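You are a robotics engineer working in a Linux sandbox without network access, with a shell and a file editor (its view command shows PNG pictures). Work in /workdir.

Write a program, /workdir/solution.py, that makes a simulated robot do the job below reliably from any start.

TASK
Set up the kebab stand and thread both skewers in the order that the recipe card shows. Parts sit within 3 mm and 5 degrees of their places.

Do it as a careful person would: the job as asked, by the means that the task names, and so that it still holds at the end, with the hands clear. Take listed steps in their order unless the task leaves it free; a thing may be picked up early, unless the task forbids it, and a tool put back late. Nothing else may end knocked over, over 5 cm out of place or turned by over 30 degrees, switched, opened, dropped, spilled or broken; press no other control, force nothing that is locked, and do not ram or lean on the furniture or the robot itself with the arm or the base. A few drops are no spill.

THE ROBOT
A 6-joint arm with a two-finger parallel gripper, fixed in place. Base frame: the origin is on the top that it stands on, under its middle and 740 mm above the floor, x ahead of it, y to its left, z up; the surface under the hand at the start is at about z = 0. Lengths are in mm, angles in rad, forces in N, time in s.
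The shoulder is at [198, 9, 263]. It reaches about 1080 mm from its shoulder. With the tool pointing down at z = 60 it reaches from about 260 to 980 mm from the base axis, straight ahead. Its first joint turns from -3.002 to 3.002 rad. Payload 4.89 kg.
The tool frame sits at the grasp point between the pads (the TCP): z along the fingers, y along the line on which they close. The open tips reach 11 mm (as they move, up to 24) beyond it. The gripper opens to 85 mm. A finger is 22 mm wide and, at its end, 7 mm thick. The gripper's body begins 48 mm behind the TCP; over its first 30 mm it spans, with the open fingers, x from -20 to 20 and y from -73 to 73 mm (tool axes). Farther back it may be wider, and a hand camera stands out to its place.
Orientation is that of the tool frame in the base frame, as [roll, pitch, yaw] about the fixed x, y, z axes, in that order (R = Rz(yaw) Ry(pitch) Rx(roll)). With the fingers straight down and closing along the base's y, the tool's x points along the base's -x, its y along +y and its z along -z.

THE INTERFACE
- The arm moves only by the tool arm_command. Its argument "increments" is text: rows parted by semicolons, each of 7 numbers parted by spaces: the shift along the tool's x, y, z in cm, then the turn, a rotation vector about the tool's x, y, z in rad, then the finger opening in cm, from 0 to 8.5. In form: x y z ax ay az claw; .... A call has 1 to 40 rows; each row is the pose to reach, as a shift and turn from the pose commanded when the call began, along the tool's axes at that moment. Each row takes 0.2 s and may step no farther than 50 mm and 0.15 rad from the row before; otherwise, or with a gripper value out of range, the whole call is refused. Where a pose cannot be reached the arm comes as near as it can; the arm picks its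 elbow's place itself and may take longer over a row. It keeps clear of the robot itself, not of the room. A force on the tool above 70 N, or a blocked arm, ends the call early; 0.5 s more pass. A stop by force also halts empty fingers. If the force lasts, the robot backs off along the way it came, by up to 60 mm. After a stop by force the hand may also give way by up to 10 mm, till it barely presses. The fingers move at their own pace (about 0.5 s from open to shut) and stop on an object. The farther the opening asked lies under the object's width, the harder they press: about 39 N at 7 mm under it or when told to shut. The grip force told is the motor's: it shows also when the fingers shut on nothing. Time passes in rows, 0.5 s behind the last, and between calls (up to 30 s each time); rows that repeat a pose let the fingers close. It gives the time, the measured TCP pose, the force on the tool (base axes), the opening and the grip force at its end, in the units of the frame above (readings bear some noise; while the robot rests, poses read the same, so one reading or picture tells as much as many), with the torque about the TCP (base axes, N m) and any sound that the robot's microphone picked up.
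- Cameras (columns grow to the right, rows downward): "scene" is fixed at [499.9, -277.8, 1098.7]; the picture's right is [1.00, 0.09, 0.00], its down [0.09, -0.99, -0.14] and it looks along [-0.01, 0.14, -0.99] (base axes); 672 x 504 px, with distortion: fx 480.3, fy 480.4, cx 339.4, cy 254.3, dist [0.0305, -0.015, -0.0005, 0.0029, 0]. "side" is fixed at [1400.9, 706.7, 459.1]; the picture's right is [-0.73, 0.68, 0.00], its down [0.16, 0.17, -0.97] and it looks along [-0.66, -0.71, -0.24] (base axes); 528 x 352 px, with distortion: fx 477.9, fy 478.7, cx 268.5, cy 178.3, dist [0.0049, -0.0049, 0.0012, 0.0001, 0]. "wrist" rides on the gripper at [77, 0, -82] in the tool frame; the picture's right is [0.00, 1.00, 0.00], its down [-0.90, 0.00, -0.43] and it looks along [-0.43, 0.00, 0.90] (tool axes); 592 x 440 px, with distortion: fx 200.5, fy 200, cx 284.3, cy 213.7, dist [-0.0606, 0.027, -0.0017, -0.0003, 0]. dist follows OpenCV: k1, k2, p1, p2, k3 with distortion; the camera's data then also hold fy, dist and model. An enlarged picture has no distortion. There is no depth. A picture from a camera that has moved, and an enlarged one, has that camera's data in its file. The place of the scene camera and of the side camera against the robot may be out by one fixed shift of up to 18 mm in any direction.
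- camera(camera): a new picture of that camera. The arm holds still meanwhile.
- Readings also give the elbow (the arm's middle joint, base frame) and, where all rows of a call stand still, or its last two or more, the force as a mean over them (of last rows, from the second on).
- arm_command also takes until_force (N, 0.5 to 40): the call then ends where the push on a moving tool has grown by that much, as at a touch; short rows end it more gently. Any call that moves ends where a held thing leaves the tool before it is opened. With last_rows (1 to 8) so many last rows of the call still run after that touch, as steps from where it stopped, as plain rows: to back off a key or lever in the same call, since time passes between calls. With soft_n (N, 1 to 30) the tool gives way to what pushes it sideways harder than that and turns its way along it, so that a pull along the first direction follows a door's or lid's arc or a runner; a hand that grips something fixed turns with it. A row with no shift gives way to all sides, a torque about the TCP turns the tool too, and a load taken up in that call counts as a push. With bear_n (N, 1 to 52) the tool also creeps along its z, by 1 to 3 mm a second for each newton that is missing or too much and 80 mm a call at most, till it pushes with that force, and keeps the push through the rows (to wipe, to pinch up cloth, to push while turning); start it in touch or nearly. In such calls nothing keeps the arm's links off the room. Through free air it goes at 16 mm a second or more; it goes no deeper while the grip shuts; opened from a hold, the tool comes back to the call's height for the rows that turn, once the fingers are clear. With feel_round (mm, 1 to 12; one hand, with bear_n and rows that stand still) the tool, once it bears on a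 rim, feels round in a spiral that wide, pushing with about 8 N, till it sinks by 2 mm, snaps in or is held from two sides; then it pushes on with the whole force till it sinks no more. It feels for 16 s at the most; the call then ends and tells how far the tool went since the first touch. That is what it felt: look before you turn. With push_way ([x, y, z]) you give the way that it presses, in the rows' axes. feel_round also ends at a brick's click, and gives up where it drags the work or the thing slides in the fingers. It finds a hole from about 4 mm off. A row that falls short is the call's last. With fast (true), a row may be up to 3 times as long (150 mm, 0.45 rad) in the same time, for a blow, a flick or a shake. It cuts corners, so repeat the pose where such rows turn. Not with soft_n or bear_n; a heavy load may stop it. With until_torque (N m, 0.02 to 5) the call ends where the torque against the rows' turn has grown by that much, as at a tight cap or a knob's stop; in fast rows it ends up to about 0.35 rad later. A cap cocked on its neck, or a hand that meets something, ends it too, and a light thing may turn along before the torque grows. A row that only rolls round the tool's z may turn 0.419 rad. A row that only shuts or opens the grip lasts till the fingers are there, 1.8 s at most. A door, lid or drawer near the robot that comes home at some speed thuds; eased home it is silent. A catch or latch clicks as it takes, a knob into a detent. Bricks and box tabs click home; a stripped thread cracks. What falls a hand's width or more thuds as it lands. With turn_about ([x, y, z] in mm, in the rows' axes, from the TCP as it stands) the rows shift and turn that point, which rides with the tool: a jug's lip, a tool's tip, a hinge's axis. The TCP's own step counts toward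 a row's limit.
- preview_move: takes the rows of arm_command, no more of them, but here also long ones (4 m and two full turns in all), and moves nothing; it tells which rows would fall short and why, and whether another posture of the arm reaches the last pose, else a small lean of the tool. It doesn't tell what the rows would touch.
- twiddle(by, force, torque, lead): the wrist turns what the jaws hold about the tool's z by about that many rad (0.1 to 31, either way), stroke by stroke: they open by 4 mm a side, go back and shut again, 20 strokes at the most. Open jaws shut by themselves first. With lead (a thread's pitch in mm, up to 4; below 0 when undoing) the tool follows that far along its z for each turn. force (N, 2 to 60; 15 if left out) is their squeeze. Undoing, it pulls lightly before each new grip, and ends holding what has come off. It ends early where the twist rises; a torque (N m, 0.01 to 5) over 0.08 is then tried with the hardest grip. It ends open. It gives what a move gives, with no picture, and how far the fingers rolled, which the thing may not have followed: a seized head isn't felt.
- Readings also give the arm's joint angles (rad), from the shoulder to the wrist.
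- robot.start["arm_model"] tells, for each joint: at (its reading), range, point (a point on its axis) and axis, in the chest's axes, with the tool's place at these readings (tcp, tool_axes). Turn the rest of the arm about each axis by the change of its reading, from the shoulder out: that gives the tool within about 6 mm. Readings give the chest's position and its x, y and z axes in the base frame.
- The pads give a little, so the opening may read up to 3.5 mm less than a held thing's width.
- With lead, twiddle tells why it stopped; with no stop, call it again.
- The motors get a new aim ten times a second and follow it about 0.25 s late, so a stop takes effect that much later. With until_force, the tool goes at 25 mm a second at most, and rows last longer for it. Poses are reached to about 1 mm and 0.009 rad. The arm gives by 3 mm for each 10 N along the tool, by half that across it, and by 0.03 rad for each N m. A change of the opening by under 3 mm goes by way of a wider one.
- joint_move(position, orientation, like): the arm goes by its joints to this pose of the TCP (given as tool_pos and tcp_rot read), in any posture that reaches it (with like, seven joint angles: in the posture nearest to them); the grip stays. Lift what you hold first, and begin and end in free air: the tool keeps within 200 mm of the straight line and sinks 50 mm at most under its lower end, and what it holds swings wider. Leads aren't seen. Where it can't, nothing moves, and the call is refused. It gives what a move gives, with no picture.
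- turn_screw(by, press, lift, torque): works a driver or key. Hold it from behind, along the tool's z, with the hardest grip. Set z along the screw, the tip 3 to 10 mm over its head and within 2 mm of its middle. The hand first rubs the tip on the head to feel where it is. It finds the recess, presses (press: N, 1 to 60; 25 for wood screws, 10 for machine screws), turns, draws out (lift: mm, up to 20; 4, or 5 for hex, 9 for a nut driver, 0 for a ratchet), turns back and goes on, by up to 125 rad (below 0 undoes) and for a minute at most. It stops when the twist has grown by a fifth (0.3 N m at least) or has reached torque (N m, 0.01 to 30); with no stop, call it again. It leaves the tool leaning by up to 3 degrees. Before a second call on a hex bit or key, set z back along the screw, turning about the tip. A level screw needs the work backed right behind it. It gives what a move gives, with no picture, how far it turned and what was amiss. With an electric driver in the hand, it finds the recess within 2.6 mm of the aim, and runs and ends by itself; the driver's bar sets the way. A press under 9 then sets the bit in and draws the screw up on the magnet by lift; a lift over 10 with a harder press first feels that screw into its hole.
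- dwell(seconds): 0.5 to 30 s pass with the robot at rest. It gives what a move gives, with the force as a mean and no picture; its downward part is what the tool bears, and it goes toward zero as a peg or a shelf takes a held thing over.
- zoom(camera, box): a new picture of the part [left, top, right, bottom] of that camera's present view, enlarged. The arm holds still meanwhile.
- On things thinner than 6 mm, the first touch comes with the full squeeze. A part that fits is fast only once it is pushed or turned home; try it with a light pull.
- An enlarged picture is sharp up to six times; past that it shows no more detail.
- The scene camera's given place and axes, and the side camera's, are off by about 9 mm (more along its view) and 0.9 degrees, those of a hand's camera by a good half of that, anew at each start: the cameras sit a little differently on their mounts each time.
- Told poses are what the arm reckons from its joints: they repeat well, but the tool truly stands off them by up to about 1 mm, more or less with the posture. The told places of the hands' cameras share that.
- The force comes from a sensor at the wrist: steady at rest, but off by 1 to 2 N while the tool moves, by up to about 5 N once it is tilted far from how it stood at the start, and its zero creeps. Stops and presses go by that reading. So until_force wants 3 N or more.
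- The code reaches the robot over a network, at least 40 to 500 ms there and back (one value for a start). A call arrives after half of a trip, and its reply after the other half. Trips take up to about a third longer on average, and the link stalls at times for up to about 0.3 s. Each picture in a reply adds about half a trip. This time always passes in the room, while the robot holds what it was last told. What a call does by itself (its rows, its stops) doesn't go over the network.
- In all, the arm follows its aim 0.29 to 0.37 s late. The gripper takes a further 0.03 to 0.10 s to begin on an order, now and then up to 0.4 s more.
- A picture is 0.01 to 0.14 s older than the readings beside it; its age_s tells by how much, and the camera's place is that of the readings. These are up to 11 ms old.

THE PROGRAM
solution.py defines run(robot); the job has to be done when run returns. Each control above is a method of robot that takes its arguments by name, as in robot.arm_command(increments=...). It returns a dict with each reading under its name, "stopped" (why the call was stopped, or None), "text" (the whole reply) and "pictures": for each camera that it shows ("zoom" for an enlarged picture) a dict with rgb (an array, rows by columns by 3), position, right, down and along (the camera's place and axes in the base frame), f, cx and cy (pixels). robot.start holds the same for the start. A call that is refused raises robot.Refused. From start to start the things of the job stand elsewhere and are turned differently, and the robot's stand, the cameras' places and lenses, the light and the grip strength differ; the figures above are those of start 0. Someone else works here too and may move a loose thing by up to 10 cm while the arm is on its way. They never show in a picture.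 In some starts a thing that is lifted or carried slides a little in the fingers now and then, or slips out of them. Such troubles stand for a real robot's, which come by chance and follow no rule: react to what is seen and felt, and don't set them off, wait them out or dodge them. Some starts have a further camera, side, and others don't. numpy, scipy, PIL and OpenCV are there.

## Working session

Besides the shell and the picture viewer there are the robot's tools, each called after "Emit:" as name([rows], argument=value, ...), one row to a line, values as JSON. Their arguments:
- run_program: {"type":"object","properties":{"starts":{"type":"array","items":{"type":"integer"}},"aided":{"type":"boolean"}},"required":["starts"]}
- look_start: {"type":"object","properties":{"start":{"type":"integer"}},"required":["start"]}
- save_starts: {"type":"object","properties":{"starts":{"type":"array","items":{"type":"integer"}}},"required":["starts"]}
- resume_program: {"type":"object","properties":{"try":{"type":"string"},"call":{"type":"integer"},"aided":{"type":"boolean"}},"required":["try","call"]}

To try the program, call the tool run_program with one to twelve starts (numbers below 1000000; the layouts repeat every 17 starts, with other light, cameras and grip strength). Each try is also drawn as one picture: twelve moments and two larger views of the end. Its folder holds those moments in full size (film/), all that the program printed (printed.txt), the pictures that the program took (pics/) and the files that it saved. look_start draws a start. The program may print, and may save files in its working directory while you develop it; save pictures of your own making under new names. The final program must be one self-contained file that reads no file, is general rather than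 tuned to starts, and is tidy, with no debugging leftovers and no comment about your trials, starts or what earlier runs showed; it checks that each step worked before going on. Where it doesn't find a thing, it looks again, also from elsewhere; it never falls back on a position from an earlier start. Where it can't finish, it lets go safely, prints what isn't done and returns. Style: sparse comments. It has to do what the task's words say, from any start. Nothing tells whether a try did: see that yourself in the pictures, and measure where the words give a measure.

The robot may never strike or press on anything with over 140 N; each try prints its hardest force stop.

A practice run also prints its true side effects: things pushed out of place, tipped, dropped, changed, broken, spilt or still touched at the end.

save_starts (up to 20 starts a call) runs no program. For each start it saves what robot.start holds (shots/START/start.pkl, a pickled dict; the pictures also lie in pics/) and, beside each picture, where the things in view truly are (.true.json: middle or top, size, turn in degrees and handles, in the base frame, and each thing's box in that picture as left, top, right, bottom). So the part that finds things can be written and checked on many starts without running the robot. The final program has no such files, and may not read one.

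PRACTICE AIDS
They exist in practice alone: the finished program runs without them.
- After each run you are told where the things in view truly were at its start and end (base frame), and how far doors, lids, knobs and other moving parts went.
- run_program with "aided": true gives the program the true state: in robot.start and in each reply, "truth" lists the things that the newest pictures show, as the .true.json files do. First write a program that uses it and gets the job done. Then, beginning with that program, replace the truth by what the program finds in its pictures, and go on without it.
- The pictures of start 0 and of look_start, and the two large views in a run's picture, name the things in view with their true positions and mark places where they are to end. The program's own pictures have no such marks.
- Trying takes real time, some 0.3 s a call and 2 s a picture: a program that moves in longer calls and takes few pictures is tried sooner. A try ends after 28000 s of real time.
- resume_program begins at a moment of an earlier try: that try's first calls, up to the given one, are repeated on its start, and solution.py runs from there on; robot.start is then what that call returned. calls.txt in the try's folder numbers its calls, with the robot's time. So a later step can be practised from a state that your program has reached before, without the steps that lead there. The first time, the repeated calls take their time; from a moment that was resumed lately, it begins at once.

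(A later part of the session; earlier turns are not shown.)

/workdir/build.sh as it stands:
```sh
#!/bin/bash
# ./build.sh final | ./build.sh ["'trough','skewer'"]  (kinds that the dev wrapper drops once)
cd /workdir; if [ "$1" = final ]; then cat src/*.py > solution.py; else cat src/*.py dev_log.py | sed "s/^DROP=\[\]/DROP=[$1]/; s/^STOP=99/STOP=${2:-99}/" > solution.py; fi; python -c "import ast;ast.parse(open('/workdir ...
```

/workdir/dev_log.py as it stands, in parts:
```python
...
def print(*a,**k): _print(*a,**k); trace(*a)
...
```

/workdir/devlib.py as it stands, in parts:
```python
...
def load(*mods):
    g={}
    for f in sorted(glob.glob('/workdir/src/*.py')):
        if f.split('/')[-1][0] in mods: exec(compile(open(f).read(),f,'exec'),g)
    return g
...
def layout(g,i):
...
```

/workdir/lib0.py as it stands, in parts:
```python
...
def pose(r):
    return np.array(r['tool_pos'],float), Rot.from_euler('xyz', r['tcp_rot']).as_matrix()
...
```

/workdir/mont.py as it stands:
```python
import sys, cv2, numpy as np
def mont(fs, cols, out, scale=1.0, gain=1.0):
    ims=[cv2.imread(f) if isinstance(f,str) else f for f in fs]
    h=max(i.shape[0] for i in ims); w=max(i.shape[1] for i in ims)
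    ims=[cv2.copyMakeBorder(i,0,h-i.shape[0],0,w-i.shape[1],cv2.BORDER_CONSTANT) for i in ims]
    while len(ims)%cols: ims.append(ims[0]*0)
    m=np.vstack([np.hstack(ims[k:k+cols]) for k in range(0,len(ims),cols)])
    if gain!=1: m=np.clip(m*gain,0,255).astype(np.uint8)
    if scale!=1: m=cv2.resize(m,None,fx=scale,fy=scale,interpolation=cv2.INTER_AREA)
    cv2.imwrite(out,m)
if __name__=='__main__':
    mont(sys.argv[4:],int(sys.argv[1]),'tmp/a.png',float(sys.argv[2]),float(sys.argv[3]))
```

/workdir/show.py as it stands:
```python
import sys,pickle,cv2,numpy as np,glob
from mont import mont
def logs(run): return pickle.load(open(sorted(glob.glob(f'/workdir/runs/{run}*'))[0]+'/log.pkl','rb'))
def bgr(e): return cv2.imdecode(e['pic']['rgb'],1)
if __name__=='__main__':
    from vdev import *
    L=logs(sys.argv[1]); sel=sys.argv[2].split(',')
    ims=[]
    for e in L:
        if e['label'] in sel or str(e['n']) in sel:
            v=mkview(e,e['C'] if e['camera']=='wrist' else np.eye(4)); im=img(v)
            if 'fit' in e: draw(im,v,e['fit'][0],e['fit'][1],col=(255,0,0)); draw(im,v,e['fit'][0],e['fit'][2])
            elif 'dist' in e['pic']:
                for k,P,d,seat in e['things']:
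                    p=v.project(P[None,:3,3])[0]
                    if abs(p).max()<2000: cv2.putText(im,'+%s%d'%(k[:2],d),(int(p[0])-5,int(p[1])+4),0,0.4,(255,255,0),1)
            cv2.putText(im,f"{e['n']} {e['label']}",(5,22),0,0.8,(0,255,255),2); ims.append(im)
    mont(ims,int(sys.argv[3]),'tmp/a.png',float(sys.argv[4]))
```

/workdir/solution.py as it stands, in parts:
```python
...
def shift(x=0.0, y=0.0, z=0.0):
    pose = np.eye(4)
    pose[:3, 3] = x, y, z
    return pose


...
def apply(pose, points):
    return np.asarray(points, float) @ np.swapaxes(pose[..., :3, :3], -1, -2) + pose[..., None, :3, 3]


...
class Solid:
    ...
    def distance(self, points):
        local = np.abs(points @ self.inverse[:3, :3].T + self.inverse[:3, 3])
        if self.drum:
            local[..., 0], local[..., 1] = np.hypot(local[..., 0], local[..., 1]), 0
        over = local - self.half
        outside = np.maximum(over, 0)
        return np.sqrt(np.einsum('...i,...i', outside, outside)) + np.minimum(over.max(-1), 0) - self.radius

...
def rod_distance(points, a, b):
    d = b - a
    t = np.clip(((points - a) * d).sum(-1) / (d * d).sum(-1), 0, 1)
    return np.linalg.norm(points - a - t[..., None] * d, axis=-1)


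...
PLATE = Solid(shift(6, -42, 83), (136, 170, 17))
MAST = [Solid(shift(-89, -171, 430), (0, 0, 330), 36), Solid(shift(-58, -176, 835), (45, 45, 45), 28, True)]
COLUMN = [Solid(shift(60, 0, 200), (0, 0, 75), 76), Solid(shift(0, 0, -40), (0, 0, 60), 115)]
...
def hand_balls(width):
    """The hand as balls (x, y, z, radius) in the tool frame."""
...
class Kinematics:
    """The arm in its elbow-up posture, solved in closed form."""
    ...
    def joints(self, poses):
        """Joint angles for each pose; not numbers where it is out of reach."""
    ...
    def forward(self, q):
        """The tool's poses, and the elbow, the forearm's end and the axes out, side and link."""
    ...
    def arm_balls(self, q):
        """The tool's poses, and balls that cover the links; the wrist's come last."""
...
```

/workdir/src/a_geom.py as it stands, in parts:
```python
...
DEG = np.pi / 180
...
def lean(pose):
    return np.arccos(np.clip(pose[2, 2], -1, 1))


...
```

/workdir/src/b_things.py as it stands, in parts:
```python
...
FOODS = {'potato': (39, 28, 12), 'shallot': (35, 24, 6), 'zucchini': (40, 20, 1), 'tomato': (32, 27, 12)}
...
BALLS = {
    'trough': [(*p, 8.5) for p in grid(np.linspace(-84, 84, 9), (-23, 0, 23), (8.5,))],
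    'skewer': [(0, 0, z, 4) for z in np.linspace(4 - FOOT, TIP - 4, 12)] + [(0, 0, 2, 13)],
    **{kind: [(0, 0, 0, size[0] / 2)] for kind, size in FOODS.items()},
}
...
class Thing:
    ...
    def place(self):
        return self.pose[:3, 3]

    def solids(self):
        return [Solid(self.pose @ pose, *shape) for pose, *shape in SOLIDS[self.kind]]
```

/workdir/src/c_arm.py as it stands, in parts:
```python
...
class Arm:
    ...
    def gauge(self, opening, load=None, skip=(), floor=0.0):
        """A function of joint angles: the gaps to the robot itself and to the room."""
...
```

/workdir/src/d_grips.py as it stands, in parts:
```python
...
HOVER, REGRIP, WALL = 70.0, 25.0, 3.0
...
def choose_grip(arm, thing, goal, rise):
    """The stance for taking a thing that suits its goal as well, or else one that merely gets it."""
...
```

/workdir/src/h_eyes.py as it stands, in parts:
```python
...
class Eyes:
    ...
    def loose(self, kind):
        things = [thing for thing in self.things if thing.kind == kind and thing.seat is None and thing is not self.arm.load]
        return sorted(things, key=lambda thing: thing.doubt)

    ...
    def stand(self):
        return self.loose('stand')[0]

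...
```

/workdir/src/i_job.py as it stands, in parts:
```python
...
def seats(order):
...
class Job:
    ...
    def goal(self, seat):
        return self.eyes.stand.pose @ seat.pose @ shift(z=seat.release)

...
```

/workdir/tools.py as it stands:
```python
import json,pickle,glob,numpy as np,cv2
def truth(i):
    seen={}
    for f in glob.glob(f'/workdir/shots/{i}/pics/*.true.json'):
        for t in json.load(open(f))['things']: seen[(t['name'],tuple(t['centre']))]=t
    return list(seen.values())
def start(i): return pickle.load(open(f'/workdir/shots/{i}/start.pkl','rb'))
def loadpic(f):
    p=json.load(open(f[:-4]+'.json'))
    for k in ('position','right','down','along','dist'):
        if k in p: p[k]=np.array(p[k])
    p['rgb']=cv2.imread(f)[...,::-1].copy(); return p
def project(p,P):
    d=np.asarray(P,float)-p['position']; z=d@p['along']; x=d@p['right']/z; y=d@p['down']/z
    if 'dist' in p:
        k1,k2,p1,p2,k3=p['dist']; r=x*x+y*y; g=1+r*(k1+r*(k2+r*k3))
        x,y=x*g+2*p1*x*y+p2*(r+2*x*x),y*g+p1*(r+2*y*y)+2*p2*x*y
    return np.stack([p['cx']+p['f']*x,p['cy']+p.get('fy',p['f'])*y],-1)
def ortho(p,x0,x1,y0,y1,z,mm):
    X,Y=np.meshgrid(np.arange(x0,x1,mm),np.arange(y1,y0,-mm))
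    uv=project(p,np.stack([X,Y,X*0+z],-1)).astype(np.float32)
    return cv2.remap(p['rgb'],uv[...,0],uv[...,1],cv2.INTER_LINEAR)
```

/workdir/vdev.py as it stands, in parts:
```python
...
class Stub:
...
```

Emit:
resume_program(try="045_start120", call=41)

```text
start 120: the program ran to its end; ended at 71 s after 2 calls; force stops 0; side effects: none; picture: runs/047_start120/film.png
truly, at the start (base frame, mm): iron kebab stand middle [338.0, -308.0, 18.0], turned -91.0 degrees; drip trough middle [218.0, -257.0, 9.0], turned -106.0 degrees; steel skewer middle [98.0, -374.0, 77.0], turned -168.0 degrees; baby potato middle [727.0, -106.0, 14.0], turned 36.0 degrees; shallot chunk middle [762.0, -412.0, 12.0], turned 123.0 degrees; zucchini round middle [687.0, -418.0, 20.0], turned -16.0 degrees; cherry tomato middle [438.0, -397.0, 14.0], turned 170.0 degrees; steel skewer middle [115.0, -452.0, 77.0], turned -168.0 degrees; baby potato middle [611.0, -411.0, 24.0], turned 16.0 degrees; shallot chunk middle [637.0, -266.0, 22.0], turned 125.0 degrees; zucchini round middle [460.0, -169.0, 10.0], turned 6.0 degrees; cherry tomato middle [539.0, -236.0, 24.0], turned 87.0 degrees; white prep board middle [611.0, -289.0, 5.0], turned -177.0 degrees
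truly, at the end (base frame, mm): iron kebab stand middle [338.0, -308.0, 18.0], turned -91.0 degrees; drip trough middle [225.0, -159.0, 9.0], turned -108.0 degrees; steel skewer middle [98.0, -374.0, 77.0], turned -168.0 degrees; baby potato middle [727.0, -106.0, 14.0], turned 36.0 degrees; shallot chunk middle [762.0, -412.0, 12.0], turned 123.0 degrees; zucchini round middle [687.0, -418.0, 20.0], turned -16.0 degrees; cherry tomato middle [438.0, -397.0, 14.0], turned 170.0 degrees; steel skewer middle [115.0, -452.0, 77.0], turned -168.0 degrees; baby potato middle [611.0, -411.0, 24.0], turned 16.0 degrees; shallot chunk middle [637.0, -266.0, 22.0], turned 125.0 degrees; zucchini round middle [460.0, -169.0, 10.0], turned 6.0 degrees; cherry tomato middle [539.0, -236.0, 24.0], turned 87.0 degrees; skewer holder middle [106.0, -413.0, 13.0], turned -168.0 degrees; white prep board middle [611.0, -289.0, 5.0], turned -177.0 degrees
[233.8, -131.3, 76.9] [-3.142, 0.635, -1.888] 81.9 [-1.59, 0.056, 0.0, 2.667, 2.107, 1.396, -2.899]
would fall short: row 6, 7, 8, 9, 10 (row 6: the arm would meet the robot's body; short by 7.0 mm and 0.0 rad; no clear posture reaches the last pose from here; it does with the tool turned by [-0.122, 0.192, 0.105] rad about the base axes)
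```

Emit:
resume_program(try="045_start120", call=53)

```text
start 120: the program ran to its end; ended at 85 s after 2 calls; force stops 0; side effects: none; picture: runs/048_start120/film.png
truly, at the start (base frame, mm): iron kebab stand middle [338.0, -308.0, 18.0], turned -91.0 degrees; drip trough middle [218.0, -257.0, 9.0], turned -106.0 degrees; steel skewer middle [98.0, -374.0, 77.0], turned -168.0 degrees; baby potato middle [727.0, -106.0, 14.0], turned 36.0 degrees; shallot chunk middle [762.0, -412.0, 12.0], turned 123.0 degrees; zucchini round middle [687.0, -418.0, 20.0], turned -16.0 degrees; cherry tomato middle [438.0, -397.0, 14.0], turned 170.0 degrees; steel skewer middle [115.0, -452.0, 77.0], turned -168.0 degrees; baby potato middle [611.0, -411.0, 24.0], turned 16.0 degrees; shallot chunk middle [637.0, -266.0, 22.0], turned 125.0 degrees; zucchini round middle [460.0, -169.0, 10.0], turned 6.0 degrees; cherry tomato middle [539.0, -236.0, 24.0], turned 87.0 degrees; white prep board middle [611.0, -289.0, 5.0], turned -177.0 degrees
truly, at the end (base frame, mm): iron kebab stand middle [338.0, -308.0, 18.0], turned -91.0 degrees; drip trough middle [225.0, -159.0, 9.0], turned -108.0 degrees; steel skewer middle [98.0, -374.0, 77.0], turned -168.0 degrees; baby potato middle [727.0, -106.0, 14.0], turned 36.0 degrees; shallot chunk middle [762.0, -412.0, 12.0], turned 123.0 degrees; zucchini round middle [687.0, -418.0, 20.0], turned -16.0 degrees; cherry tomato middle [438.0, -397.0, 14.0], turned 170.0 degrees; steel skewer middle [115.0, -452.0, 77.0], turned -168.0 degrees; baby potato middle [611.0, -411.0, 24.0], turned 16.0 degrees; shallot chunk middle [637.0, -266.0, 22.0], turned 125.0 degrees; zucchini round middle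 [460.0, -169.0, 10.0], turned 6.0 degrees; cherry tomato middle [539.0, -236.0, 24.0], turned 87.0 degrees; skewer holder middle [106.0, -413.0, 13.0], turned -168.0 degrees; white prep board middle [611.0, -289.0, 5.0], turned -177.0 degrees
[233.2, -131.3, 77.3] [-3.142, -0.626, 1.248] 81.9 [-1.593, 0.045, 0.0, 2.672, 2.112, 1.396, 0.246]
would fall short: row 5, 6, 7, 8, 9, 10 (row 5: the arm would meet the robot's body; short by 5.0 mm and 0.0 rad; no clear posture reaches the last pose from here; it does with the tool turned by [0.07, 0.192, 0.157] rad about the base axes)
```

Emit:
resume_program(try="045_start120", call=74)

```text
start 120: the program ran to its end; ended at 117 s after 2 calls; force stops 0; side effects: none; picture: runs/049_start120/film.png
truly, at the start (base frame, mm): iron kebab stand middle [338.0, -308.0, 18.0], turned -91.0 degrees; drip trough middle [218.0, -257.0, 9.0], turned -106.0 degrees; steel skewer middle [98.0, -374.0, 77.0], turned -168.0 degrees; baby potato middle [727.0, -106.0, 14.0], turned 36.0 degrees; shallot chunk middle [762.0, -412.0, 12.0], turned 123.0 degrees; zucchini round middle [687.0, -418.0, 20.0], turned -16.0 degrees; cherry tomato middle [438.0, -397.0, 14.0], turned 170.0 degrees; steel skewer middle [115.0, -452.0, 77.0], turned -168.0 degrees; baby potato middle [611.0, -411.0, 24.0], turned 16.0 degrees; shallot chunk middle [637.0, -266.0, 22.0], turned 125.0 degrees; zucchini round middle [460.0, -169.0, 10.0], turned 6.0 degrees; cherry tomato middle [539.0, -236.0, 24.0], turned 87.0 degrees; white prep board middle [611.0, -289.0, 5.0], turned -177.0 degrees
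truly, at the end (base frame, mm): iron kebab stand middle [338.0, -308.0, 18.0], turned -91.0 degrees; drip trough middle [225.0, -159.0, 9.0], turned -108.0 degrees; steel skewer middle [98.0, -374.0, 77.0], turned -168.0 degrees; baby potato middle [727.0, -106.0, 14.0], turned 36.0 degrees; shallot chunk middle [762.0, -412.0, 12.0], turned 123.0 degrees; zucchini round middle [687.0, -418.0, 20.0], turned -16.0 degrees; cherry tomato middle [438.0, -397.0, 14.0], turned 170.0 degrees; steel skewer middle [115.0, -452.0, 77.0], turned -168.0 degrees; baby potato middle [611.0, -411.0, 24.0], turned 16.0 degrees; shallot chunk middle [637.0, -266.0, 22.0], turned 125.0 degrees; zucchini round middle [460.0, -169.0, 10.0], turned 6.0 degrees; cherry tomato middle [539.0, -236.0, 24.0], turned 87.0 degrees; skewer holder middle [106.0, -413.0, 13.0], turned -168.0 degrees; white prep board middle [611.0, -289.0, 5.0], turned -177.0 degrees
[227.9, -150.5, 77.0] [-3.138, -0.629, 1.243] 65.9 [-1.611, 0.082, 0.0, 2.63, 2.103, 1.407, 0.236]
would fall short: row 4, 5, 6, 7, 8, 9, 10 (row 4: the arm would meet the robot's body; short by 8.0 mm and 0.0 rad; no clear posture reaches the last pose from here; it does with the tool turned by [0.07, 0.209, 0.157] rad about the base axes)
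```

```bash
cd /workdir && ./build.sh final && cmp solution.py old/solution_final_041.py && echo same
```

```text
1660 solution.py
same
```

```bash
cd /workdir && cat > tmp/gap120.py <<'E'
import pickle,sys,numpy as np
sys.path.insert(0,'/workdir')
from solution import *
import glob
np.set_printoptions(precision=0,suppress=True,linewidth=200)
st=pickle.load(open(sorted(glob.glob('shots/*/start.pkl'))[0],'rb'))
k=Kinematics(st)
for pos,rot,w,row in (([233.8,-131.3,76.9],[-3.142,0.635,-1.888],81.9,6),([233.2,-131.3,77.3],[-3.142,-0.626,1.248],81.9,5),([227.9,-150.5,77.0],[-3.138,-0.629,1.243],65.9,4)):
    for r in (row-1,row,10):
        P=shift(*pos)@np.eye(4); P[:3,:3]=Rotation.from_euler('xyz',rot).as_matrix(); P=shift(z=-5*r)@P
        q=k.joints(P); poses,c,rad=k.arm_balls(q); hb=hand_balls(w); h=apply(poses,hb[:,:3])
        C=np.concatenate([c,h],1)[0]; R=np.r_[rad,hb[:,3]]; n=len(rad)
        _,(elbow,end,out,side,link)=k.forward(q)
        o=[]
        for name,g,first in (('plate',PLATE.distance(C)-R,0),('col0',COLUMN[0].distance(C)-R,n-9),('col1',COLUMN[1].distance(C)-R,n-9),('mast',MAST[0].distance(C)-R,0),('sh',rod_distance(C,k.shoulder-5*side,k.shoulder+160*side)-R-80,n-9),('up',rod_distance(C,k.shoulder+138*side,elbow+138*side)-R-58,n-9)):
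            i=first+g[first:].argmin(); o.append('%s %.0f (%s)'%(name,g[i],'arm%d'%(i-n) if i<n else 'hand%s'%hb[i-n]))
        print(r,np.round(q[0],2).tolist(),' | '.join(o))
    print()
E
python tmp/gap120.py
```

```text
5 [-1.59, 0.18, 2.68, 2.25, 1.4, -2.9] plate 7 (hand[  0.  55. -63.  21.]) | col0 43 (arm-8) | col1 95 (hand[  0.  58. -38.  17.]) | mast 37 (arm-9) | sh 40 (arm-8) | up 45 (arm-6)
6 [-1.59, 0.2, 2.69, 2.28, 1.4, -2.9] plate 6 (hand[  0.  55. -63.  21.]) | col0 42 (arm-8) | col1 94 (hand[  0.  58. -38.  17.]) | mast 37 (arm-9) | sh 39 (arm-8) | up 44 (arm-6)
10 [-1.59, 0.31, 2.69, 2.39, 1.4, -2.9] plate 4 (hand[  0.  52. -88.  22.]) | col0 41 (arm-8) | col1 89 (hand[  0.  58. -38.  17.]) | mast 37 (arm-9) | sh 37 (arm-8) | up 40 (arm-6)

4 [-1.59, 0.14, 2.69, 2.23, 1.4, 0.25] plate 7 (hand[  0. -55. -63.  21.]) | col0 41 (arm-8) | col1 96 (hand[  0. -58. -38.  17.]) | mast 36 (arm-9) | sh 39 (arm-8) | up 44 (arm-6)
5 [-1.59, 0.17, 2.69, 2.26, 1.4, 0.25] plate 6 (hand[  0. -55. -63.  21.]) | col0 40 (arm-8) | col1 94 (hand[  0. -58. -38.  17.]) | mast 36 (arm-9) | sh 38 (arm-8) | up 42 (arm-6)
10 [-1.59, 0.3, 2.7, 2.4, 1.4, 0.25] plate 3 (hand[  0. -52. -88.  22.]) | col0 38 (arm-8) | col1 89 (hand[  0. -58. -38.  17.]) | mast 36 (arm-9) | sh 34 (arm-8) | up 38 (arm-6)

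3 [-1.61, 0.15, 2.64, 2.18, 1.41, 0.24] plate 7 (hand[  0. -51. -58.  21.]) | col0 60 (arm-8) | col1 110 (hand[  0. -50. -33.  17.]) | mast 35 (arm-9) | sh 50 (hand[ 82.   0. -90.  25.]) | up 60 (arm-6)
4 [-1.61, 0.17, 2.64, 2.21, 1.41, 0.24] plate 6 (hand[  0. -51. -58.  21.]) | col0 59 (arm-8) | col1 109 (hand[  0. -50. -33.  17.]) | mast 35 (arm-9) | sh 52 (hand[ 82.   0. -90.  25.]) | up 59 (arm-6)
10 [-1.61, 0.32, 2.65, 2.36, 1.41, 0.24] plate -1 (hand[  0. -52. -83.  22.]) | col0 56 (arm-8) | col1 102 (hand[  0. -50. -33.  17.]) | mast 35 (arm-9) | sh 52 (arm-8) | up 54 (arm-6)
```

```bash
cd /workdir && cat plantest2.py; cat devlib.py; sed -n 1,80p src/b_things.py
```

```text
# offline: whole job through the planner on true layouts
from vdev import *
from tools import start
from devlib import layout
import sys
def sim(i,noise=0):
    rob=Stub(); rob.start=start(i); job=Job(rob); arm=job.arm; rng=np.random.default_rng(i)
    arm.things+=layout(g,i); t0=time.time(); out=[]
    def jump(p):
        path=arm.route(arm.q,arm.kin.joints(p)[0],1500); arm.pose=p; arm.q=arm.kin.joints(p)[0]; return len(path)
    arm.pose=shift(z=100)@arm.pose; arm.q=arm.kin.joints(arm.pose)[0]
    for seat in seats(FOODS):
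        try:
            st,t=min([(choose_grip(arm,t,job.goal(seat),seat.rise),t) for t in job.eyes.loose(seat.kind)],key=lambda a:a[0].cost)
            if st.pose is None: raise NoWay('no room')
            arm.width=arm.opening=st.opening; n=jump(shift(z=HOVER)@st.pose); q1=arm.q[0]
            arm.load,arm.hold=t,np.linalg.inv(st.pose)@t.pose; arm.width=span(t.kind,arm.hold)
            if t.kind in FOODS: arm.hold=shift(*rng.normal(size=3)*[1,0,1.5])@arm.hold@turn(*rng.normal(size=3)*.03)
            en=stance(arm,t.kind,job.goal(seat),arm.hold,seat.rise)
            if en.pose is None: raise NoWay('no room to set')
            m=jump(shift(z=seat.rise)@en.pose)
            out.append('%s c%.0f t%.0f%s%s'%(t.kind[:2],st.cost,180-lean(st.pose)/DEG,'' if max(n,m)<=4 else ' rrt',' FAR' if q1<-2.4 else ''))
        except Trouble as x: out.append('%s **%s**'%(seat.kind[:2],x))
        arm.load=None; t.seat=seat.pose; t.pose=job.eyes.stand.pose@seat.pose
    print(i,'|'.join(out),'%.0fs'%(time.time()-t0),flush=True)
if __name__=='__main__':
    for i in [int(a) for a in sys.argv[1:]] or range(17): sim(i)
import numpy as np, glob
from tools import *
KIND={'iron kebab stand':'stand','drip trough':'trough','steel skewer':'skewer','baby potato':'potato','shallot chunk':'shallot','zucchini round':'zucchini','cherry tomato':'tomato','skewer holder':'holder','kebab recipe card':'card','white prep board':'board'}
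def load(*mods):
    g={}
    for f in sorted(glob.glob('/workdir/src/*.py')):
        if f.split('/')[-1][0] in mods: exec(compile(open(f).read(),f,'exec'),g)
    return g
def true_pose(g,t):
    k=KIND[t['name']]; c=np.array(t['centre'],float); shift,turn=g['shift'],g['turn']; yaw=np.radians(t['yaw'])
    if k in('stand','trough'): return k,shift(c[0],c[1],t['foot_top_z'][0])@turn(z=yaw)
    if k=='holder': return k,shift(c[0],c[1],0)@turn(z=yaw+np.pi/2)
    if k=='board': return k,shift(c[0],c[1],0)@turn(z=yaw+(np.pi/2 if t['size'][0]<t['size'][1] else 0))
    if k=='card': return k,shift(c[0],c[1],0)@turn(z=yaw)@shift(0,-96.5,0)
    if k=='skewer': return k,shift(c[0],c[1],c[2]-50.5)
    return k,shift(*c)
def layout(g,i):
    out=[]
    for j in range(i%17,200,17):
        for t in truth(j):
            k,P=true_pose(g,t)
            if not any(o.kind==k and np.linalg.norm(o.place-P[:3,3])<8 for o in out): 
                out.append(g['Thing'](k,P)); out[-1].tilt=t['tilt']
    if not any(o.kind=='holder' for o in out):
        a,b=[o.place for o in out if o.kind=='skewer']; d=b-a
        out.append(g['Thing']('holder',g['shift'](*((a+b)/2)[:2],0)@g['turn'](z=np.arctan2(d[1],d[0]))))
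    if i%17==10:
        out.append(g['Thing']('card',g['shift'](-102,-566,0)@g['turn'](z=np.radians(135.8)))); out.append(g['Thing']('board',g['shift'](255,-662,0)@g['turn'](z=np.radians(47))))
    return out


# ---------------------------------------------------------------- the things

# Width, height and radius of the edges.
FOODS = {'potato': (39, 28, 12), 'shallot': (35, 24, 6), 'zucchini': (40, 20, 1), 'tomato': (32, 27, 12)}
SOCKETS, SOCKET_TOP, STAND_TOP, HOLDER_TOP, BOARD_TOP = (-50, 50), 36.0, 12.0, 26.0, 10.0
FOOT, DISC, TIP = 21.0, 3.0, 122.0
CARD_FACE = shift(0, -3, 10.5) @ turn(59 * DEG)
FLAT = ('stand', 'trough', 'holder', 'board')

# A piece of food has its origin in its middle, a skewer under its disc, the card under its front edge
# and any other thing under its middle. The last solid of the card is the wall behind it.
SOLIDS = {
    'stand': [(shift(z=6), (100, 50, 6), 0)] + [(shift(x, 0, 24), (10, 10, 12), 0, True) for x in SOCKETS],
    'trough': [(shift(z=2), (90, 29, 2), 0)] + [(shift(x, 0, 8.5), (2, 29, 8.5), 0) for x in (-88, 88)]
              + [(shift(0, y, 8.5), (90, 2, 8.5), 0) for y in (-27, 27)],
    'holder': [(shift(z=13), (75, 25, 13), 0)],
    'board': [(shift(z=5), (140, 85, 5), 0)],
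    'skewer': [(shift(z=(TIP - FOOT) / 2), (0, 0, (TIP + FOOT) / 2 - 3), 3), (shift(z=1.5), (13, 13, 1.5), 0, True)],
    'card': [(CARD_FACE @ shift(0, 149, -3), (212, 151, 6), 0), (CARD_FACE @ shift(0, 130, -80), (175, 130, 80), 0),
             (shift(0, 695, 0), (3000, 500, 3000), 0)],
    **{kind: [(np.eye(4), np.array([width, width, height]) / 2 - edge, edge, True)]
       for kind, (width, height, edge) in FOODS.items()},
}
BALLS = {
    'trough': [(*p, 8.5) for p in grid(np.linspace(-84, 84, 9), (-23, 0, 23), (8.5,))],
    'skewer': [(0, 0, z, 4) for z in np.linspace(4 - FOOT, TIP - 4, 12)] + [(0, 0, 2, 13)],
    **{kind: [(0, 0, 0, size[0] / 2)] for kind, size in FOODS.items()},
}
LYING = {'trough': np.eye(4), 'skewer': shift(-50, 0, 13) @ turn(y=95.5 * DEG),
         **{kind: shift(z=size[1] / 2) for kind, size in FOODS.items()}}


class Thing:
    """The doubt tells by how much the pose may be off; the seat is where it sits on the stand, once it does."""

    def __init__(self, kind, pose, doubt=0.0, fallen=False):
        self.kind, self.pose, self.doubt, self.fallen, self.seat = kind, pose, doubt, fallen, None

    @property
    def place(self):
        return self.pose[:3, 3]

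    def solids(self):
        return [Solid(self.pose @ pose, *shape) for pose, *shape in SOLIDS[self.kind]]
```

```bash
cd /workdir && nproc && cat > tmp/tight.py <<'E'
import sys; sys.path.insert(0,'/workdir')
from vdev import *
from tools import start
from devlib import layout
def gaps(arm,st):
    poses=np.array([shift(z=z)@st.pose for z in np.linspace(0,HOVER,8)]); hb=hand_balls(st.opening)
    return (PLATE.distance(apply(poses,hb[:,:3]))-hb[:,3]).min(), arm.gauge(st.opening)(arm.kin.joints(poses))[0].min()
def one(i):
    rob=Stub(); rob.start=start(i); job=Job(rob); arm=job.arm; rng=np.random.default_rng(i); arm.things+=layout(g,i); out=[]
    for seat in seats(FOODS):
        t=min(job.eyes.loose(seat.kind),key=lambda t:np.linalg.norm(t.place[:2]-(60,0))); P=t.pose
        moves=[(0,0)]
        if seat.kind!='skewer' and np.linalg.norm(t.place[:2]-(60,0))<420: moves+=[(r*np.cos(a),r*np.sin(a)) for r in (60,98) for a in np.arange(8)*np.pi/4+1.5]
        for m in moves:
            t.pose=shift(*m)@P; pts=apply(t.pose,np.array(BALLS[t.kind])[:,:3]); r=np.array(BALLS[t.kind])[:,3]
            if m!=(0,0) and (min((s.distance(pts)-r).min() for o in arm.things if o is not t and o.kind!='board' for s in o.solids())<10 or (PLATE.distance(pts*[1,1,0]+[0,0,83])-r).min()<5 or np.linalg.norm(t.place[:2]-(60,0))>330): continue
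            st=choose_grip(arm,t,job.goal(seat),seat.rise)
            out.append('%2d %-8s %s %s'%(i,t.kind,'base ' if m==(0,0) else 'moved',np.round(t.place[:2]).astype(int))+(' NONE' if st.pose is None else ' tilt %2.0f open %2.0f plate %3.0f own %3.0f'%(180-lean(st.pose)/DEG,st.opening,*gaps(arm,st))))
        t.seat=seat.pose; t.pose=job.eyes.stand.pose@seat.pose
    return out
if __name__=='__main__':
    import multiprocessing as mp
    with mp.Pool(4) as p:
        for o in p.map(one,range(17),1): print('\n'.join(o))
E
export OMP_NUM_THREADS=1 OPENBLAS_NUM_THREADS=1; time python tmp/tight.py > tmp/tight_old.txt; wc -l tmp/tight_old.txt; awk '/NONE/ || $NF<9' tmp/tight_old.txt
```

```text
2
249 tmp/tight_old.txt
 1 trough   moved [ 225 -159] tilt 36 open 82 plate   5 own   5
10 trough   base  [ -82 -353] tilt 44 open 27 plate  61 own   5
10 skewer   base  [-164 -242] tilt 24 open 29 plate  28 own   4
real	3m9.240s
user	6m12.465s
sys	0m0.192s
```

```bash
cd /workdir && cmp solution.py old/solution_final_041.py && echo same
```

```text
same
```

Emit:
run_program(starts=[130,131,132,133,134,135,136,137,138,139], aided=false)

```text
start 130: the program ran to its end; ended at 617 s after 277 calls; force stops 0; side effects: none; picture: runs/050_start130/film.png
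truly, at the start (base frame, mm): iron kebab stand middle [198.0, -496.0, 18.0], turned 71.0 degrees; drip trough middle [91.0, -392.0, 9.0], turned -140.0 degrees; steel skewer middle [-11.0, -290.0, 77.0], turned 98.0 degrees; baby potato middle [389.0, -846.0, 14.0], turned -139.0 degrees; shallot chunk middle [296.0, -700.0, 22.0], turned -85.0 degrees; zucchini round middle [267.0, -875.0, 18.0], turned 113.0 degrees; cherry tomato middle [304.0, -563.0, 15.0], turned -71.0 degrees; steel skewer middle [-90.0, -300.0, 77.0], turned 98.0 degrees; baby potato middle [42.0, -579.0, 14.0], turned -40.0 degrees; shallot chunk middle [478.0, -489.0, 12.0], turned -87.0 degrees; zucchini round middle [193.0, -754.0, 20.0], turned 15.0 degrees; cherry tomato middle [98.0, -678.0, 14.0], turned 121.0 degrees
truly, at the end (base frame, mm): iron kebab stand middle [198.0, -496.0, 18.0], turned 71.0 degrees; drip trough middle [198.0, -496.0, 21.0], turned -109.0 degrees; steel skewer middle [181.0, -543.0, 87.0], turned 168.0 degrees; baby potato middle [214.0, -449.0, 53.0], turned 11.0 degrees; shallot chunk middle [214.0, -448.0, 79.0], turned -95.0 degrees; zucchini round middle [214.0, -448.0, 101.0], turned -86.0 degrees; cherry tomato middle [214.0, -448.0, 125.0], turned 12.0 degrees; steel skewer middle [214.0, -449.0, 87.0], turned 158.0 degrees; baby potato middle [180.0, -543.0, 53.0], turned -11.0 degrees; shallot chunk middle [182.0, -542.0, 79.0], turned -107.0 degrees; zucchini round middle [182.0, -543.0, 101.0], turned 18.0 degrees; cherry tomato middle [181.0, -544.0, 125.0], turned 118.0 degrees; white prep board middle [293.0, -716.0, 5.0], turned 136.0 degrees; skewer holder middle [-50.0, -295.0, 13.0], turned 98.0 degrees; kebab recipe card middle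 [-54.0, -755.0, 133.0], turned 135.0 degrees
potato: it is not where it was
tomato: it did not go on
tomato: no room to set it in this grip
tomato: it is not where it was

start 131: the program ran to its end; ended at 459 s after 230 calls; force stops 0; side effects: none; picture: runs/050_start131/film.png
truly, at the start (base frame, mm): iron kebab stand middle [496.0, -131.0, 18.0], turned -163.0 degrees; drip trough middle [307.0, -292.0, 9.0], turned -89.0 degrees; steel skewer middle [169.0, -211.0, 77.0], turned -163.0 degrees; baby potato middle [888.0, -256.0, 14.0], turned 80.0 degrees; shallot chunk middle [760.0, -383.0, 22.0], turned -142.0 degrees; zucchini round middle [757.0, -486.0, 10.0], turned -57.0 degrees; cherry tomato middle [558.0, -261.0, 14.0], turned -127.0 degrees; steel skewer middle [192.0, -287.0, 77.0], turned -163.0 degrees; baby potato middle [493.0, -355.0, 14.0], turned -141.0 degrees; shallot chunk middle [446.0, -261.0, 12.0], turned -89.0 degrees; zucchini round middle [586.0, -333.0, 10.0], turned -94.0 degrees; cherry tomato middle [425.0, -322.0, 14.0], turned -28.0 degrees; kebab recipe card middle [480.0, -569.0, 133.0], turned -180.0 degrees; skewer holder middle [181.0, -249.0, 13.0], turned -163.0 degrees; white prep board middle [720.0, -290.0, 5.0], turned -180.0 degrees
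truly, at the end (base frame, mm): iron kebab stand middle [496.0, -131.0, 18.0], turned -163.0 degrees; drip trough middle [496.0, -131.0, 21.0], turned 18.0 degrees; steel skewer middle [543.0, -116.0, 87.0], turned 69.0 degrees; baby potato middle [543.0, -116.0, 53.0], turned 28.0 degrees; shallot chunk middle [542.0, -115.0, 79.0], turned -126.0 degrees; zucchini round middle [543.0, -116.0, 101.0], turned -37.0 degrees; cherry tomato middle [448.0, -146.0, 125.0], turned -125.0 degrees; steel skewer middle [447.0, -145.0, 87.0], turned -116.0 degrees; baby potato middle [447.0, -145.0, 53.0], turned -120.0 degrees; shallot chunk middle [447.0, -146.0, 79.0], turned -73.0 degrees; zucchini round middle [448.0, -145.0, 101.0], turned -97.0 degrees; cherry tomato middle [543.0, -116.0, 125.0], turned -30.0 degrees; white prep board middle [720.0, -290.0, 5.0], turned 180.0 degrees

start 132: the program ran to its end; ended at 476 s after 231 calls; force stops 0; side effects: none; picture: runs/050_start132/film.png
truly, at the start (base frame, mm): iron kebab stand middle [477.0, -128.0, 18.0], turned -113.0 degrees; drip trough middle [297.0, -280.0, 9.0], turned -83.0 degrees; steel skewer middle [169.0, -147.0, 77.0], turned -155.0 degrees; baby potato middle [731.0, -307.0, 24.0], turned 120.0 degrees; shallot chunk middle [897.0, -308.0, 12.0], turned 38.0 degrees; zucchini round middle [445.0, -375.0, 10.0], turned -137.0 degrees; cherry tomato middle [544.0, -386.0, 14.0], turned -24.0 degrees; steel skewer middle [202.0, -220.0, 77.0], turned -155.0 degrees; baby potato middle [399.0, -281.0, 14.0], turned -97.0 degrees; shallot chunk middle [552.0, -328.0, 12.0], turned -170.0 degrees; zucchini round middle [629.0, -241.0, 20.0], turned 62.0 degrees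; cherry tomato middle [730.0, -36.0, 14.0], turned -58.0 degrees; skewer holder middle [186.0, -184.0, 13.0], turned -155.0 degrees; kebab recipe card middle [499.0, -573.0, 133.0], turned 179.0 degrees
truly, at the end (base frame, mm): iron kebab stand middle [477.0, -128.0, 18.0], turned -113.0 degrees; drip trough middle [476.0, -127.0, 21.0], turned -113.0 degrees; steel skewer middle [496.0, -82.0, 87.0], turned 70.0 degrees; baby potato middle [496.0, -82.0, 53.0], turned 143.0 degrees; shallot chunk middle [497.0, -82.0, 79.0], turned -169.0 degrees; zucchini round middle [458.0, -174.0, 101.0], turned -120.0 degrees; cherry tomato middle [457.0, -174.0, 125.0], turned -30.0 degrees; steel skewer middle [457.0, -174.0, 87.0], turned 13.0 degrees; baby potato middle [458.0, -174.0, 53.0], turned -103.0 degrees; shallot chunk middle [458.0, -173.0, 79.0], turned -163.0 degrees; zucchini round middle [497.0, -82.0, 101.0], turned 69.0 degrees; cherry tomato middle [495.0, -81.0, 125.0], turned -86.0 degrees; white prep board middle [711.0, -301.0, 5.0], turned -177.0 degrees; skewer holder middle [186.0, -184.0, 13.0], turned -155.0 degrees

start 133: the program ran to its end; ended at 395 s after 238 calls; force stops 0; side effects: none; picture: runs/050_start133/film.png
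truly, at the start (base frame, mm): iron kebab stand middle [453.0, -279.0, 18.0], turned 175.0 degrees; drip trough middle [277.0, -267.0, 9.0], turned -101.0 degrees; steel skewer middle [141.0, -359.0, 77.0], turned -156.0 degrees; baby potato middle [759.0, -526.0, 14.0], turned -147.0 degrees; shallot chunk middle [677.0, -330.0, 22.0], turned 63.0 degrees; zucchini round middle [591.0, -397.0, 10.0], turned 69.0 degrees; cherry tomato middle [473.0, -137.0, 14.0], turned 162.0 degrees; steel skewer middle [173.0, -432.0, 77.0], turned -156.0 degrees; baby potato middle [372.0, -399.0, 14.0], turned 31.0 degrees; shallot chunk middle [726.0, -107.0, 12.0], turned 143.0 degrees; zucchini round middle [475.0, -421.0, 10.0], turned -22.0 degrees; cherry tomato middle [826.0, -341.0, 14.0], turned -100.0 degrees; skewer holder middle [157.0, -395.0, 13.0], turned -156.0 degrees; white prep board middle [720.0, -290.0, 5.0], turned -180.0 degrees; kebab recipe card middle [488.0, -569.0, 133.0], turned 178.0 degrees
truly, at the end (base frame, mm): iron kebab stand middle [453.0, -279.0, 18.0], turned 175.0 degrees; drip trough middle [453.0, -279.0, 21.0], turned -5.0 degrees; steel skewer middle [404.0, -274.0, 87.0], turned -112.0 degrees; baby potato middle [403.0, -274.0, 53.0], turned 133.0 degrees; shallot chunk middle [502.0, -283.0, 79.0], turned 40.0 degrees; zucchini round middle [502.0, -283.0, 101.0], turned 60.0 degrees; cherry tomato middle [502.0, -284.0, 125.0], turned 135.0 degrees; steel skewer middle [502.0, -284.0, 87.0], turned -112.0 degrees; baby potato middle [502.0, -284.0, 53.0], turned 70.0 degrees; shallot chunk middle [404.0, -274.0, 79.0], turned 94.0 degrees; zucchini round middle [403.0, -274.0, 101.0], turned -24.0 degrees; cherry tomato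 middle [403.0, -274.0, 125.0], turned -105.0 degrees; kebab recipe card middle [488.0, -569.0, 133.0], turned 178.0 degrees; skewer holder middle [157.0, -395.0, 13.0], turned -156.0 degrees; white prep board middle [720.0, -290.0, 5.0], turned -180.0 degrees
zucchini: it is not between the fingers
zucchini: it is not where it was

start 134: the program ran to its end; ended at 471 s after 257 calls; force stops 0; side effects: none; picture: runs/050_start134/film.png
truly, at the start (base frame, mm): iron kebab stand middle [288.0, 510.0, 18.0], turned -90.0 degrees; drip trough middle [362.0, 72.0, 9.0], turned 171.0 degrees; steel skewer middle [120.0, 205.0, 77.0], turned -99.0 degrees; baby potato middle [106.0, 428.0, 14.0], turned 175.0 degrees; shallot chunk middle [91.0, 818.0, 12.0], turned -48.0 degrees; zucchini round middle [379.0, 666.0, 20.0], turned 83.0 degrees; cherry tomato middle [291.0, 844.0, 14.0], turned -11.0 degrees; steel skewer middle [199.0, 193.0, 77.0], turned -99.0 degrees; baby potato middle [217.0, 830.0, 14.0], turned 18.0 degrees; shallot chunk middle [131.0, 584.0, 12.0], turned -32.0 degrees; zucchini round middle [382.0, 579.0, 10.0], turned -124.0 degrees; cherry tomato middle [400.0, 430.0, 14.0], turned -24.0 degrees; skewer holder middle [159.0, 199.0, 13.0], turned -99.0 degrees; white prep board middle [290.0, 720.0, 5.0], turned -90.0 degrees
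truly, at the end (base frame, mm): iron kebab stand middle [288.0, 510.0, 18.0], turned -90.0 degrees; drip trough middle [288.0, 510.0, 21.0], turned -89.0 degrees; steel skewer middle [288.0, 560.0, 87.0], turned -28.0 degrees; baby potato middle [288.0, 461.0, 53.0], turned 139.0 degrees; shallot chunk middle [289.0, 560.0, 79.0], turned 2.0 degrees; zucchini round middle [288.0, 560.0, 101.0], turned 91.0 degrees; cherry tomato middle [288.0, 560.0, 125.0], turned -69.0 degrees; steel skewer middle [289.0, 460.0, 87.0], turned -9.0 degrees; baby potato middle [289.0, 560.0, 53.0], turned 2.0 degrees; shallot chunk middle [289.0, 459.0, 79.0], turned -59.0 degrees; zucchini round middle [289.0, 460.0, 101.0], turned -132.0 degrees; cherry tomato middle [289.0, 461.0, 125.0], turned -19.0 degrees; white prep board middle [290.0, 720.0, 5.0], turned -90.0 degrees; kebab recipe card middle [555.0, 522.0, 133.0], turned -89.0 degrees
shallot: it slipped from the fingers

start 135: the program ran to its end; ended at 443 s after 246 calls; force stops 0; side effects: none; picture: runs/050_start135/film.png
truly, at the start (base frame, mm): iron kebab stand middle [492.0, -188.0, 18.0], turned -73.0 degrees; drip trough middle [320.0, -190.0, 9.0], turned -119.0 degrees; steel skewer middle [194.0, -181.0, 77.0], turned 152.0 degrees; baby potato middle [641.0, -149.0, 24.0], turned 33.0 degrees; shallot chunk middle [834.0, -167.0, 12.0], turned 174.0 degrees; zucchini round middle [829.0, -257.0, 10.0], turned -68.0 degrees; cherry tomato middle [539.0, -359.0, 14.0], turned -52.0 degrees; steel skewer middle [156.0, -251.0, 77.0], turned 152.0 degrees; baby potato middle [751.0, -297.0, 24.0], turned -61.0 degrees; shallot chunk middle [744.0, -461.0, 12.0], turned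 163.0 degrees; zucchini round middle [739.0, -547.0, 10.0], turned -44.0 degrees; cherry tomato middle [870.0, -315.0, 14.0], turned 176.0 degrees
truly, at the end (base frame, mm): iron kebab stand middle [492.0, -188.0, 18.0], turned -73.0 degrees; drip trough middle [492.0, -189.0, 21.0], turned -74.0 degrees; steel skewer middle [507.0, -236.0, 87.0], turned 9.0 degrees; baby potato middle [507.0, -236.0, 53.0], turned -48.0 degrees; shallot chunk middle [506.0, -236.0, 79.0], turned 164.0 degrees; zucchini round middle [506.0, -236.0, 101.0], turned -102.0 degrees; cherry tomato middle [506.0, -236.0, 125.0], turned -37.0 degrees; steel skewer middle [478.0, -141.0, 87.0], turned 89.0 degrees; baby potato middle [478.0, -141.0, 53.0], turned -26.0 degrees; shallot chunk middle [478.0, -141.0, 79.0], turned -145.0 degrees; zucchini round middle [477.0, -141.0, 101.0], turned -120.0 degrees; cherry tomato middle [478.0, -140.0, 125.0], turned -160.0 degrees; white prep board middle [699.0, -261.0, 5.0], turned -178.0 degrees; skewer holder middle [175.0, -216.0, 13.0], turned 152.0 degrees; kebab recipe card middle [458.0, -548.0, 133.0], turned -178.0 degrees
potato: it slipped from the fingers

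start 136: the program ran to its end; ended at 454 s after 228 calls; force stops 0; side effects: none; picture: runs/050_start136/film.png
truly, at the start (base frame, mm): iron kebab stand middle [378.0, -369.0, 18.0], turned -180.0 degrees; drip trough middle [419.0, -119.0, 9.0], turned 148.0 degrees; steel skewer middle [211.0, -201.0, 77.0], turned 162.0 degrees; baby potato middle [491.0, -268.0, 14.0], turned -2.0 degrees; shallot chunk middle [829.0, -252.0, 12.0], turned 125.0 degrees; zucchini round middle [772.0, -512.0, 10.0], turned 134.0 degrees; cherry tomato middle [549.0, -147.0, 14.0], turned -85.0 degrees; steel skewer middle [186.0, -277.0, 77.0], turned 162.0 degrees; baby potato middle [713.0, -134.0, 17.0], turned -60.0 degrees; shallot chunk middle [573.0, -32.0, 12.0], turned -95.0 degrees; zucchini round middle [556.0, -292.0, 10.0], turned 19.0 degrees; cherry tomato middle [831.0, -178.0, 14.0], turned -179.0 degrees
truly, at the end (base frame, mm): iron kebab stand middle [378.0, -369.0, 18.0], turned -180.0 degrees; drip trough middle [378.0, -369.0, 21.0], turned -180.0 degrees; steel skewer middle [428.0, -369.0, 87.0], turned -68.0 degrees; baby potato middle [329.0, -369.0, 53.0], turned -35.0 degrees; shallot chunk middle [428.0, -370.0, 79.0], turned 47.0 degrees; zucchini round middle [429.0, -369.0, 101.0], turned 54.0 degrees; cherry tomato middle [329.0, -369.0, 125.0], turned -142.0 degrees; steel skewer middle [329.0, -369.0, 87.0], turned -179.0 degrees; baby potato middle [429.0, -368.0, 53.0], turned -89.0 degrees; shallot chunk middle [328.0, -369.0, 79.0], turned -133.0 degrees; zucchini round middle [328.0, -369.0, 101.0], turned -12.0 degrees; cherry tomato middle [428.0, -369.0, 125.0], turned 144.0 degrees; kebab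 recipe card middle [500.0, -552.0, 133.0], turned -179.0 degrees; white prep board middle [670.0, -290.0, 5.0], turned 180.0 degrees; skewer holder middle [198.0, -240.0, 13.0], turned 162.0 degrees

start 137: the program ran to its end; ended at 408 s after 230 calls; force stops 0; side effects: none; picture: runs/050_start137/film.png
truly, at the start (base frame, mm): iron kebab stand middle [338.0, -308.0, 18.0], turned -91.0 degrees; drip trough middle [218.0, -257.0, 9.0], turned -106.0 degrees; steel skewer middle [98.0, -374.0, 77.0], turned -168.0 degrees; baby potato middle [727.0, -106.0, 14.0], turned 36.0 degrees; shallot chunk middle [762.0, -412.0, 12.0], turned 123.0 degrees; zucchini round middle [687.0, -417.0, 20.0], turned -16.0 degrees; cherry tomato middle [438.0, -397.0, 14.0], turned 170.0 degrees; steel skewer middle [115.0, -452.0, 77.0], turned -168.0 degrees; baby potato middle [611.0, -411.0, 24.0], turned 16.0 degrees; shallot chunk middle [637.0, -266.0, 22.0], turned 125.0 degrees; zucchini round middle [460.0, -169.0, 10.0], turned 6.0 degrees; cherry tomato middle [539.0, -236.0, 24.0], turned 88.0 degrees; kebab recipe card middle [414.0, -577.0, 133.0], turned -180.0 degrees; white prep board middle [611.0, -288.0, 5.0], turned -177.0 degrees; skewer holder middle [107.0, -413.0, 13.0], turned -168.0 degrees
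truly, at the end (base frame, mm): iron kebab stand middle [338.0, -308.0, 18.0], turned -91.0 degrees; drip trough middle [339.0, -309.0, 21.0], turned -90.0 degrees; steel skewer middle [339.0, -258.0, 87.0], turned 122.0 degrees; baby potato middle [338.0, -258.0, 53.0], turned 25.0 degrees; shallot chunk middle [339.0, -258.0, 79.0], turned 102.0 degrees; zucchini round middle [337.0, -358.0, 101.0], turned -47.0 degrees; cherry tomato middle [337.0, -358.0, 125.0], turned 159.0 degrees; steel skewer middle [338.0, -358.0, 87.0], turned -127.0 degrees; baby potato middle [338.0, -358.0, 53.0], turned 37.0 degrees; shallot chunk middle [338.0, -359.0, 79.0], turned 101.0 degrees; zucchini round middle [339.0, -259.0, 101.0], turned -16.0 degrees; cherry tomato middle [338.0, -258.0, 125.0], turned 73.0 degrees; kebab recipe card middle [414.0, -577.0, 133.0], turned -180.0 degrees; skewer holder middle [107.0, -413.0, 13.0], turned -168.0 degrees; white prep board middle [611.0, -288.0, 5.0], turned -177.0 degrees

start 138: the program ran to its end; ended at 393 s after 237 calls; force stops 0; side effects: none; picture: runs/050_start138/film.png
truly, at the start (base frame, mm): iron kebab stand middle [473.0, -275.0, 18.0], turned 1.0 degrees; drip trough middle [244.0, -347.0, 9.0], turned 105.0 degrees; steel skewer middle [180.0, -118.0, 77.0], turned -154.0 degrees; baby potato middle [583.0, -381.0, 14.0], turned 89.0 degrees; shallot chunk middle [647.0, -387.0, 22.0], turned -27.0 degrees; zucchini round middle [737.0, -462.0, 10.0], turned -157.0 degrees; cherry tomato middle [867.0, -257.0, 14.0], turned 13.0 degrees; steel skewer middle [215.0, -190.0, 77.0], turned -154.0 degrees; baby potato middle [388.0, -398.0, 14.0], turned -120.0 degrees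; shallot chunk middle [574.0, -142.0, 12.0], turned -140.0 degrees; zucchini round middle [315.0, -131.0, 10.0], turned 26.0 degrees; cherry tomato middle [408.0, -126.0, 14.0], turned 178.0 degrees; skewer holder middle [198.0, -154.0, 13.0], turned -154.0 degrees; kebab recipe card middle [475.0, -566.0, 133.0], turned 177.0 degrees
truly, at the end (base frame, mm): iron kebab stand middle [473.0, -275.0, 18.0], turned 1.0 degrees; drip trough middle [473.0, -274.0, 21.0], turned -180.0 degrees; steel skewer middle [523.0, -274.0, 87.0], turned 37.0 degrees; baby potato middle [523.0, -273.0, 53.0], turned 98.0 degrees; shallot chunk middle [523.0, -274.0, 79.0], turned -20.0 degrees; zucchini round middle [522.0, -274.0, 101.0], turned -177.0 degrees; cherry tomato middle [522.0, -274.0, 125.0], turned -11.0 degrees; steel skewer middle [423.0, -275.0, 87.0], turned -4.0 degrees; baby potato middle [423.0, -275.0, 53.0], turned -115.0 degrees; shallot chunk middle [422.0, -275.0, 79.0], turned -151.0 degrees; zucchini round middle [423.0, -275.0, 101.0], turned 118.0 degrees; cherry tomato middle [422.0, -275.0, 125.0], turned 138.0 degrees; white prep board middle [720.0, -290.0, 5.0], turned -180.0 degrees; kebab recipe card middle [475.0, -566.0, 133.0], turned 177.0 degrees; skewer holder middle [198.0, -154.0, 13.0], turned -154.0 degrees

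start 139: the program ran to its end; ended at 394 s after 215 calls; force stops 0; side effects: none; picture: runs/050_start139/film.png
truly, at the start (base frame, mm): iron kebab stand middle [345.0, -308.0, 18.0], turned -47.0 degrees; drip trough middle [321.0, -105.0, 9.0], turned -144.0 degrees; steel skewer middle [261.0, 47.0, 77.0], turned 164.0 degrees; baby potato middle [532.0, -288.0, 14.0], turned -8.0 degrees; shallot chunk middle [400.0, -171.0, 12.0], turned 148.0 degrees; zucchini round middle [797.0, -346.0, 10.0], turned 149.0 degrees; cherry tomato middle [597.0, -540.0, 24.0], turned 66.0 degrees; steel skewer middle [239.0, -30.0, 77.0], turned 164.0 degrees; baby potato middle [741.0, -305.0, 14.0], turned -160.0 degrees; shallot chunk middle [425.0, -432.0, 12.0], turned 23.0 degrees; zucchini round middle [479.0, -85.0, 10.0], turned -121.0 degrees; cherry tomato middle [553.0, -633.0, 14.0], turned -152.0 degrees; white prep board middle [587.0, -431.0, 5.0], turned 135.0 degrees; kebab recipe card middle [310.0, -559.0, 133.0], turned 135.0 degrees
truly, at the end (base frame, mm): iron kebab stand middle [345.0, -308.0, 18.0], turned -47.0 degrees; drip trough middle [345.0, -307.0, 21.0], turned 133.0 degrees; steel skewer middle [311.0, -271.0, 87.0], turned -161.0 degrees; baby potato middle [380.0, -344.0, 53.0], turned -31.0 degrees; shallot chunk middle [380.0, -343.0, 79.0], turned 130.0 degrees; zucchini round middle [311.0, -271.0, 101.0], turned 122.0 degrees; cherry tomato middle [311.0, -271.0, 125.0], turned 40.0 degrees; steel skewer middle [380.0, -344.0, 87.0], turned -124.0 degrees; baby potato middle [311.0, -272.0, 53.0], turned -117.0 degrees; shallot chunk middle [312.0, -271.0, 79.0], turned 16.0 degrees; zucchini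 round middle [380.0, -344.0, 101.0], turned -148.0 degrees; cherry tomato middle [379.0, -344.0, 125.0], turned 153.0 degrees; kebab recipe card middle [310.0, -559.0, 133.0], turned 135.0 degrees; skewer holder middle [250.0, 9.0, 13.0], turned 164.0 degrees; white prep board middle [587.0, -431.0, 5.0], turned 135.0 degrees
```

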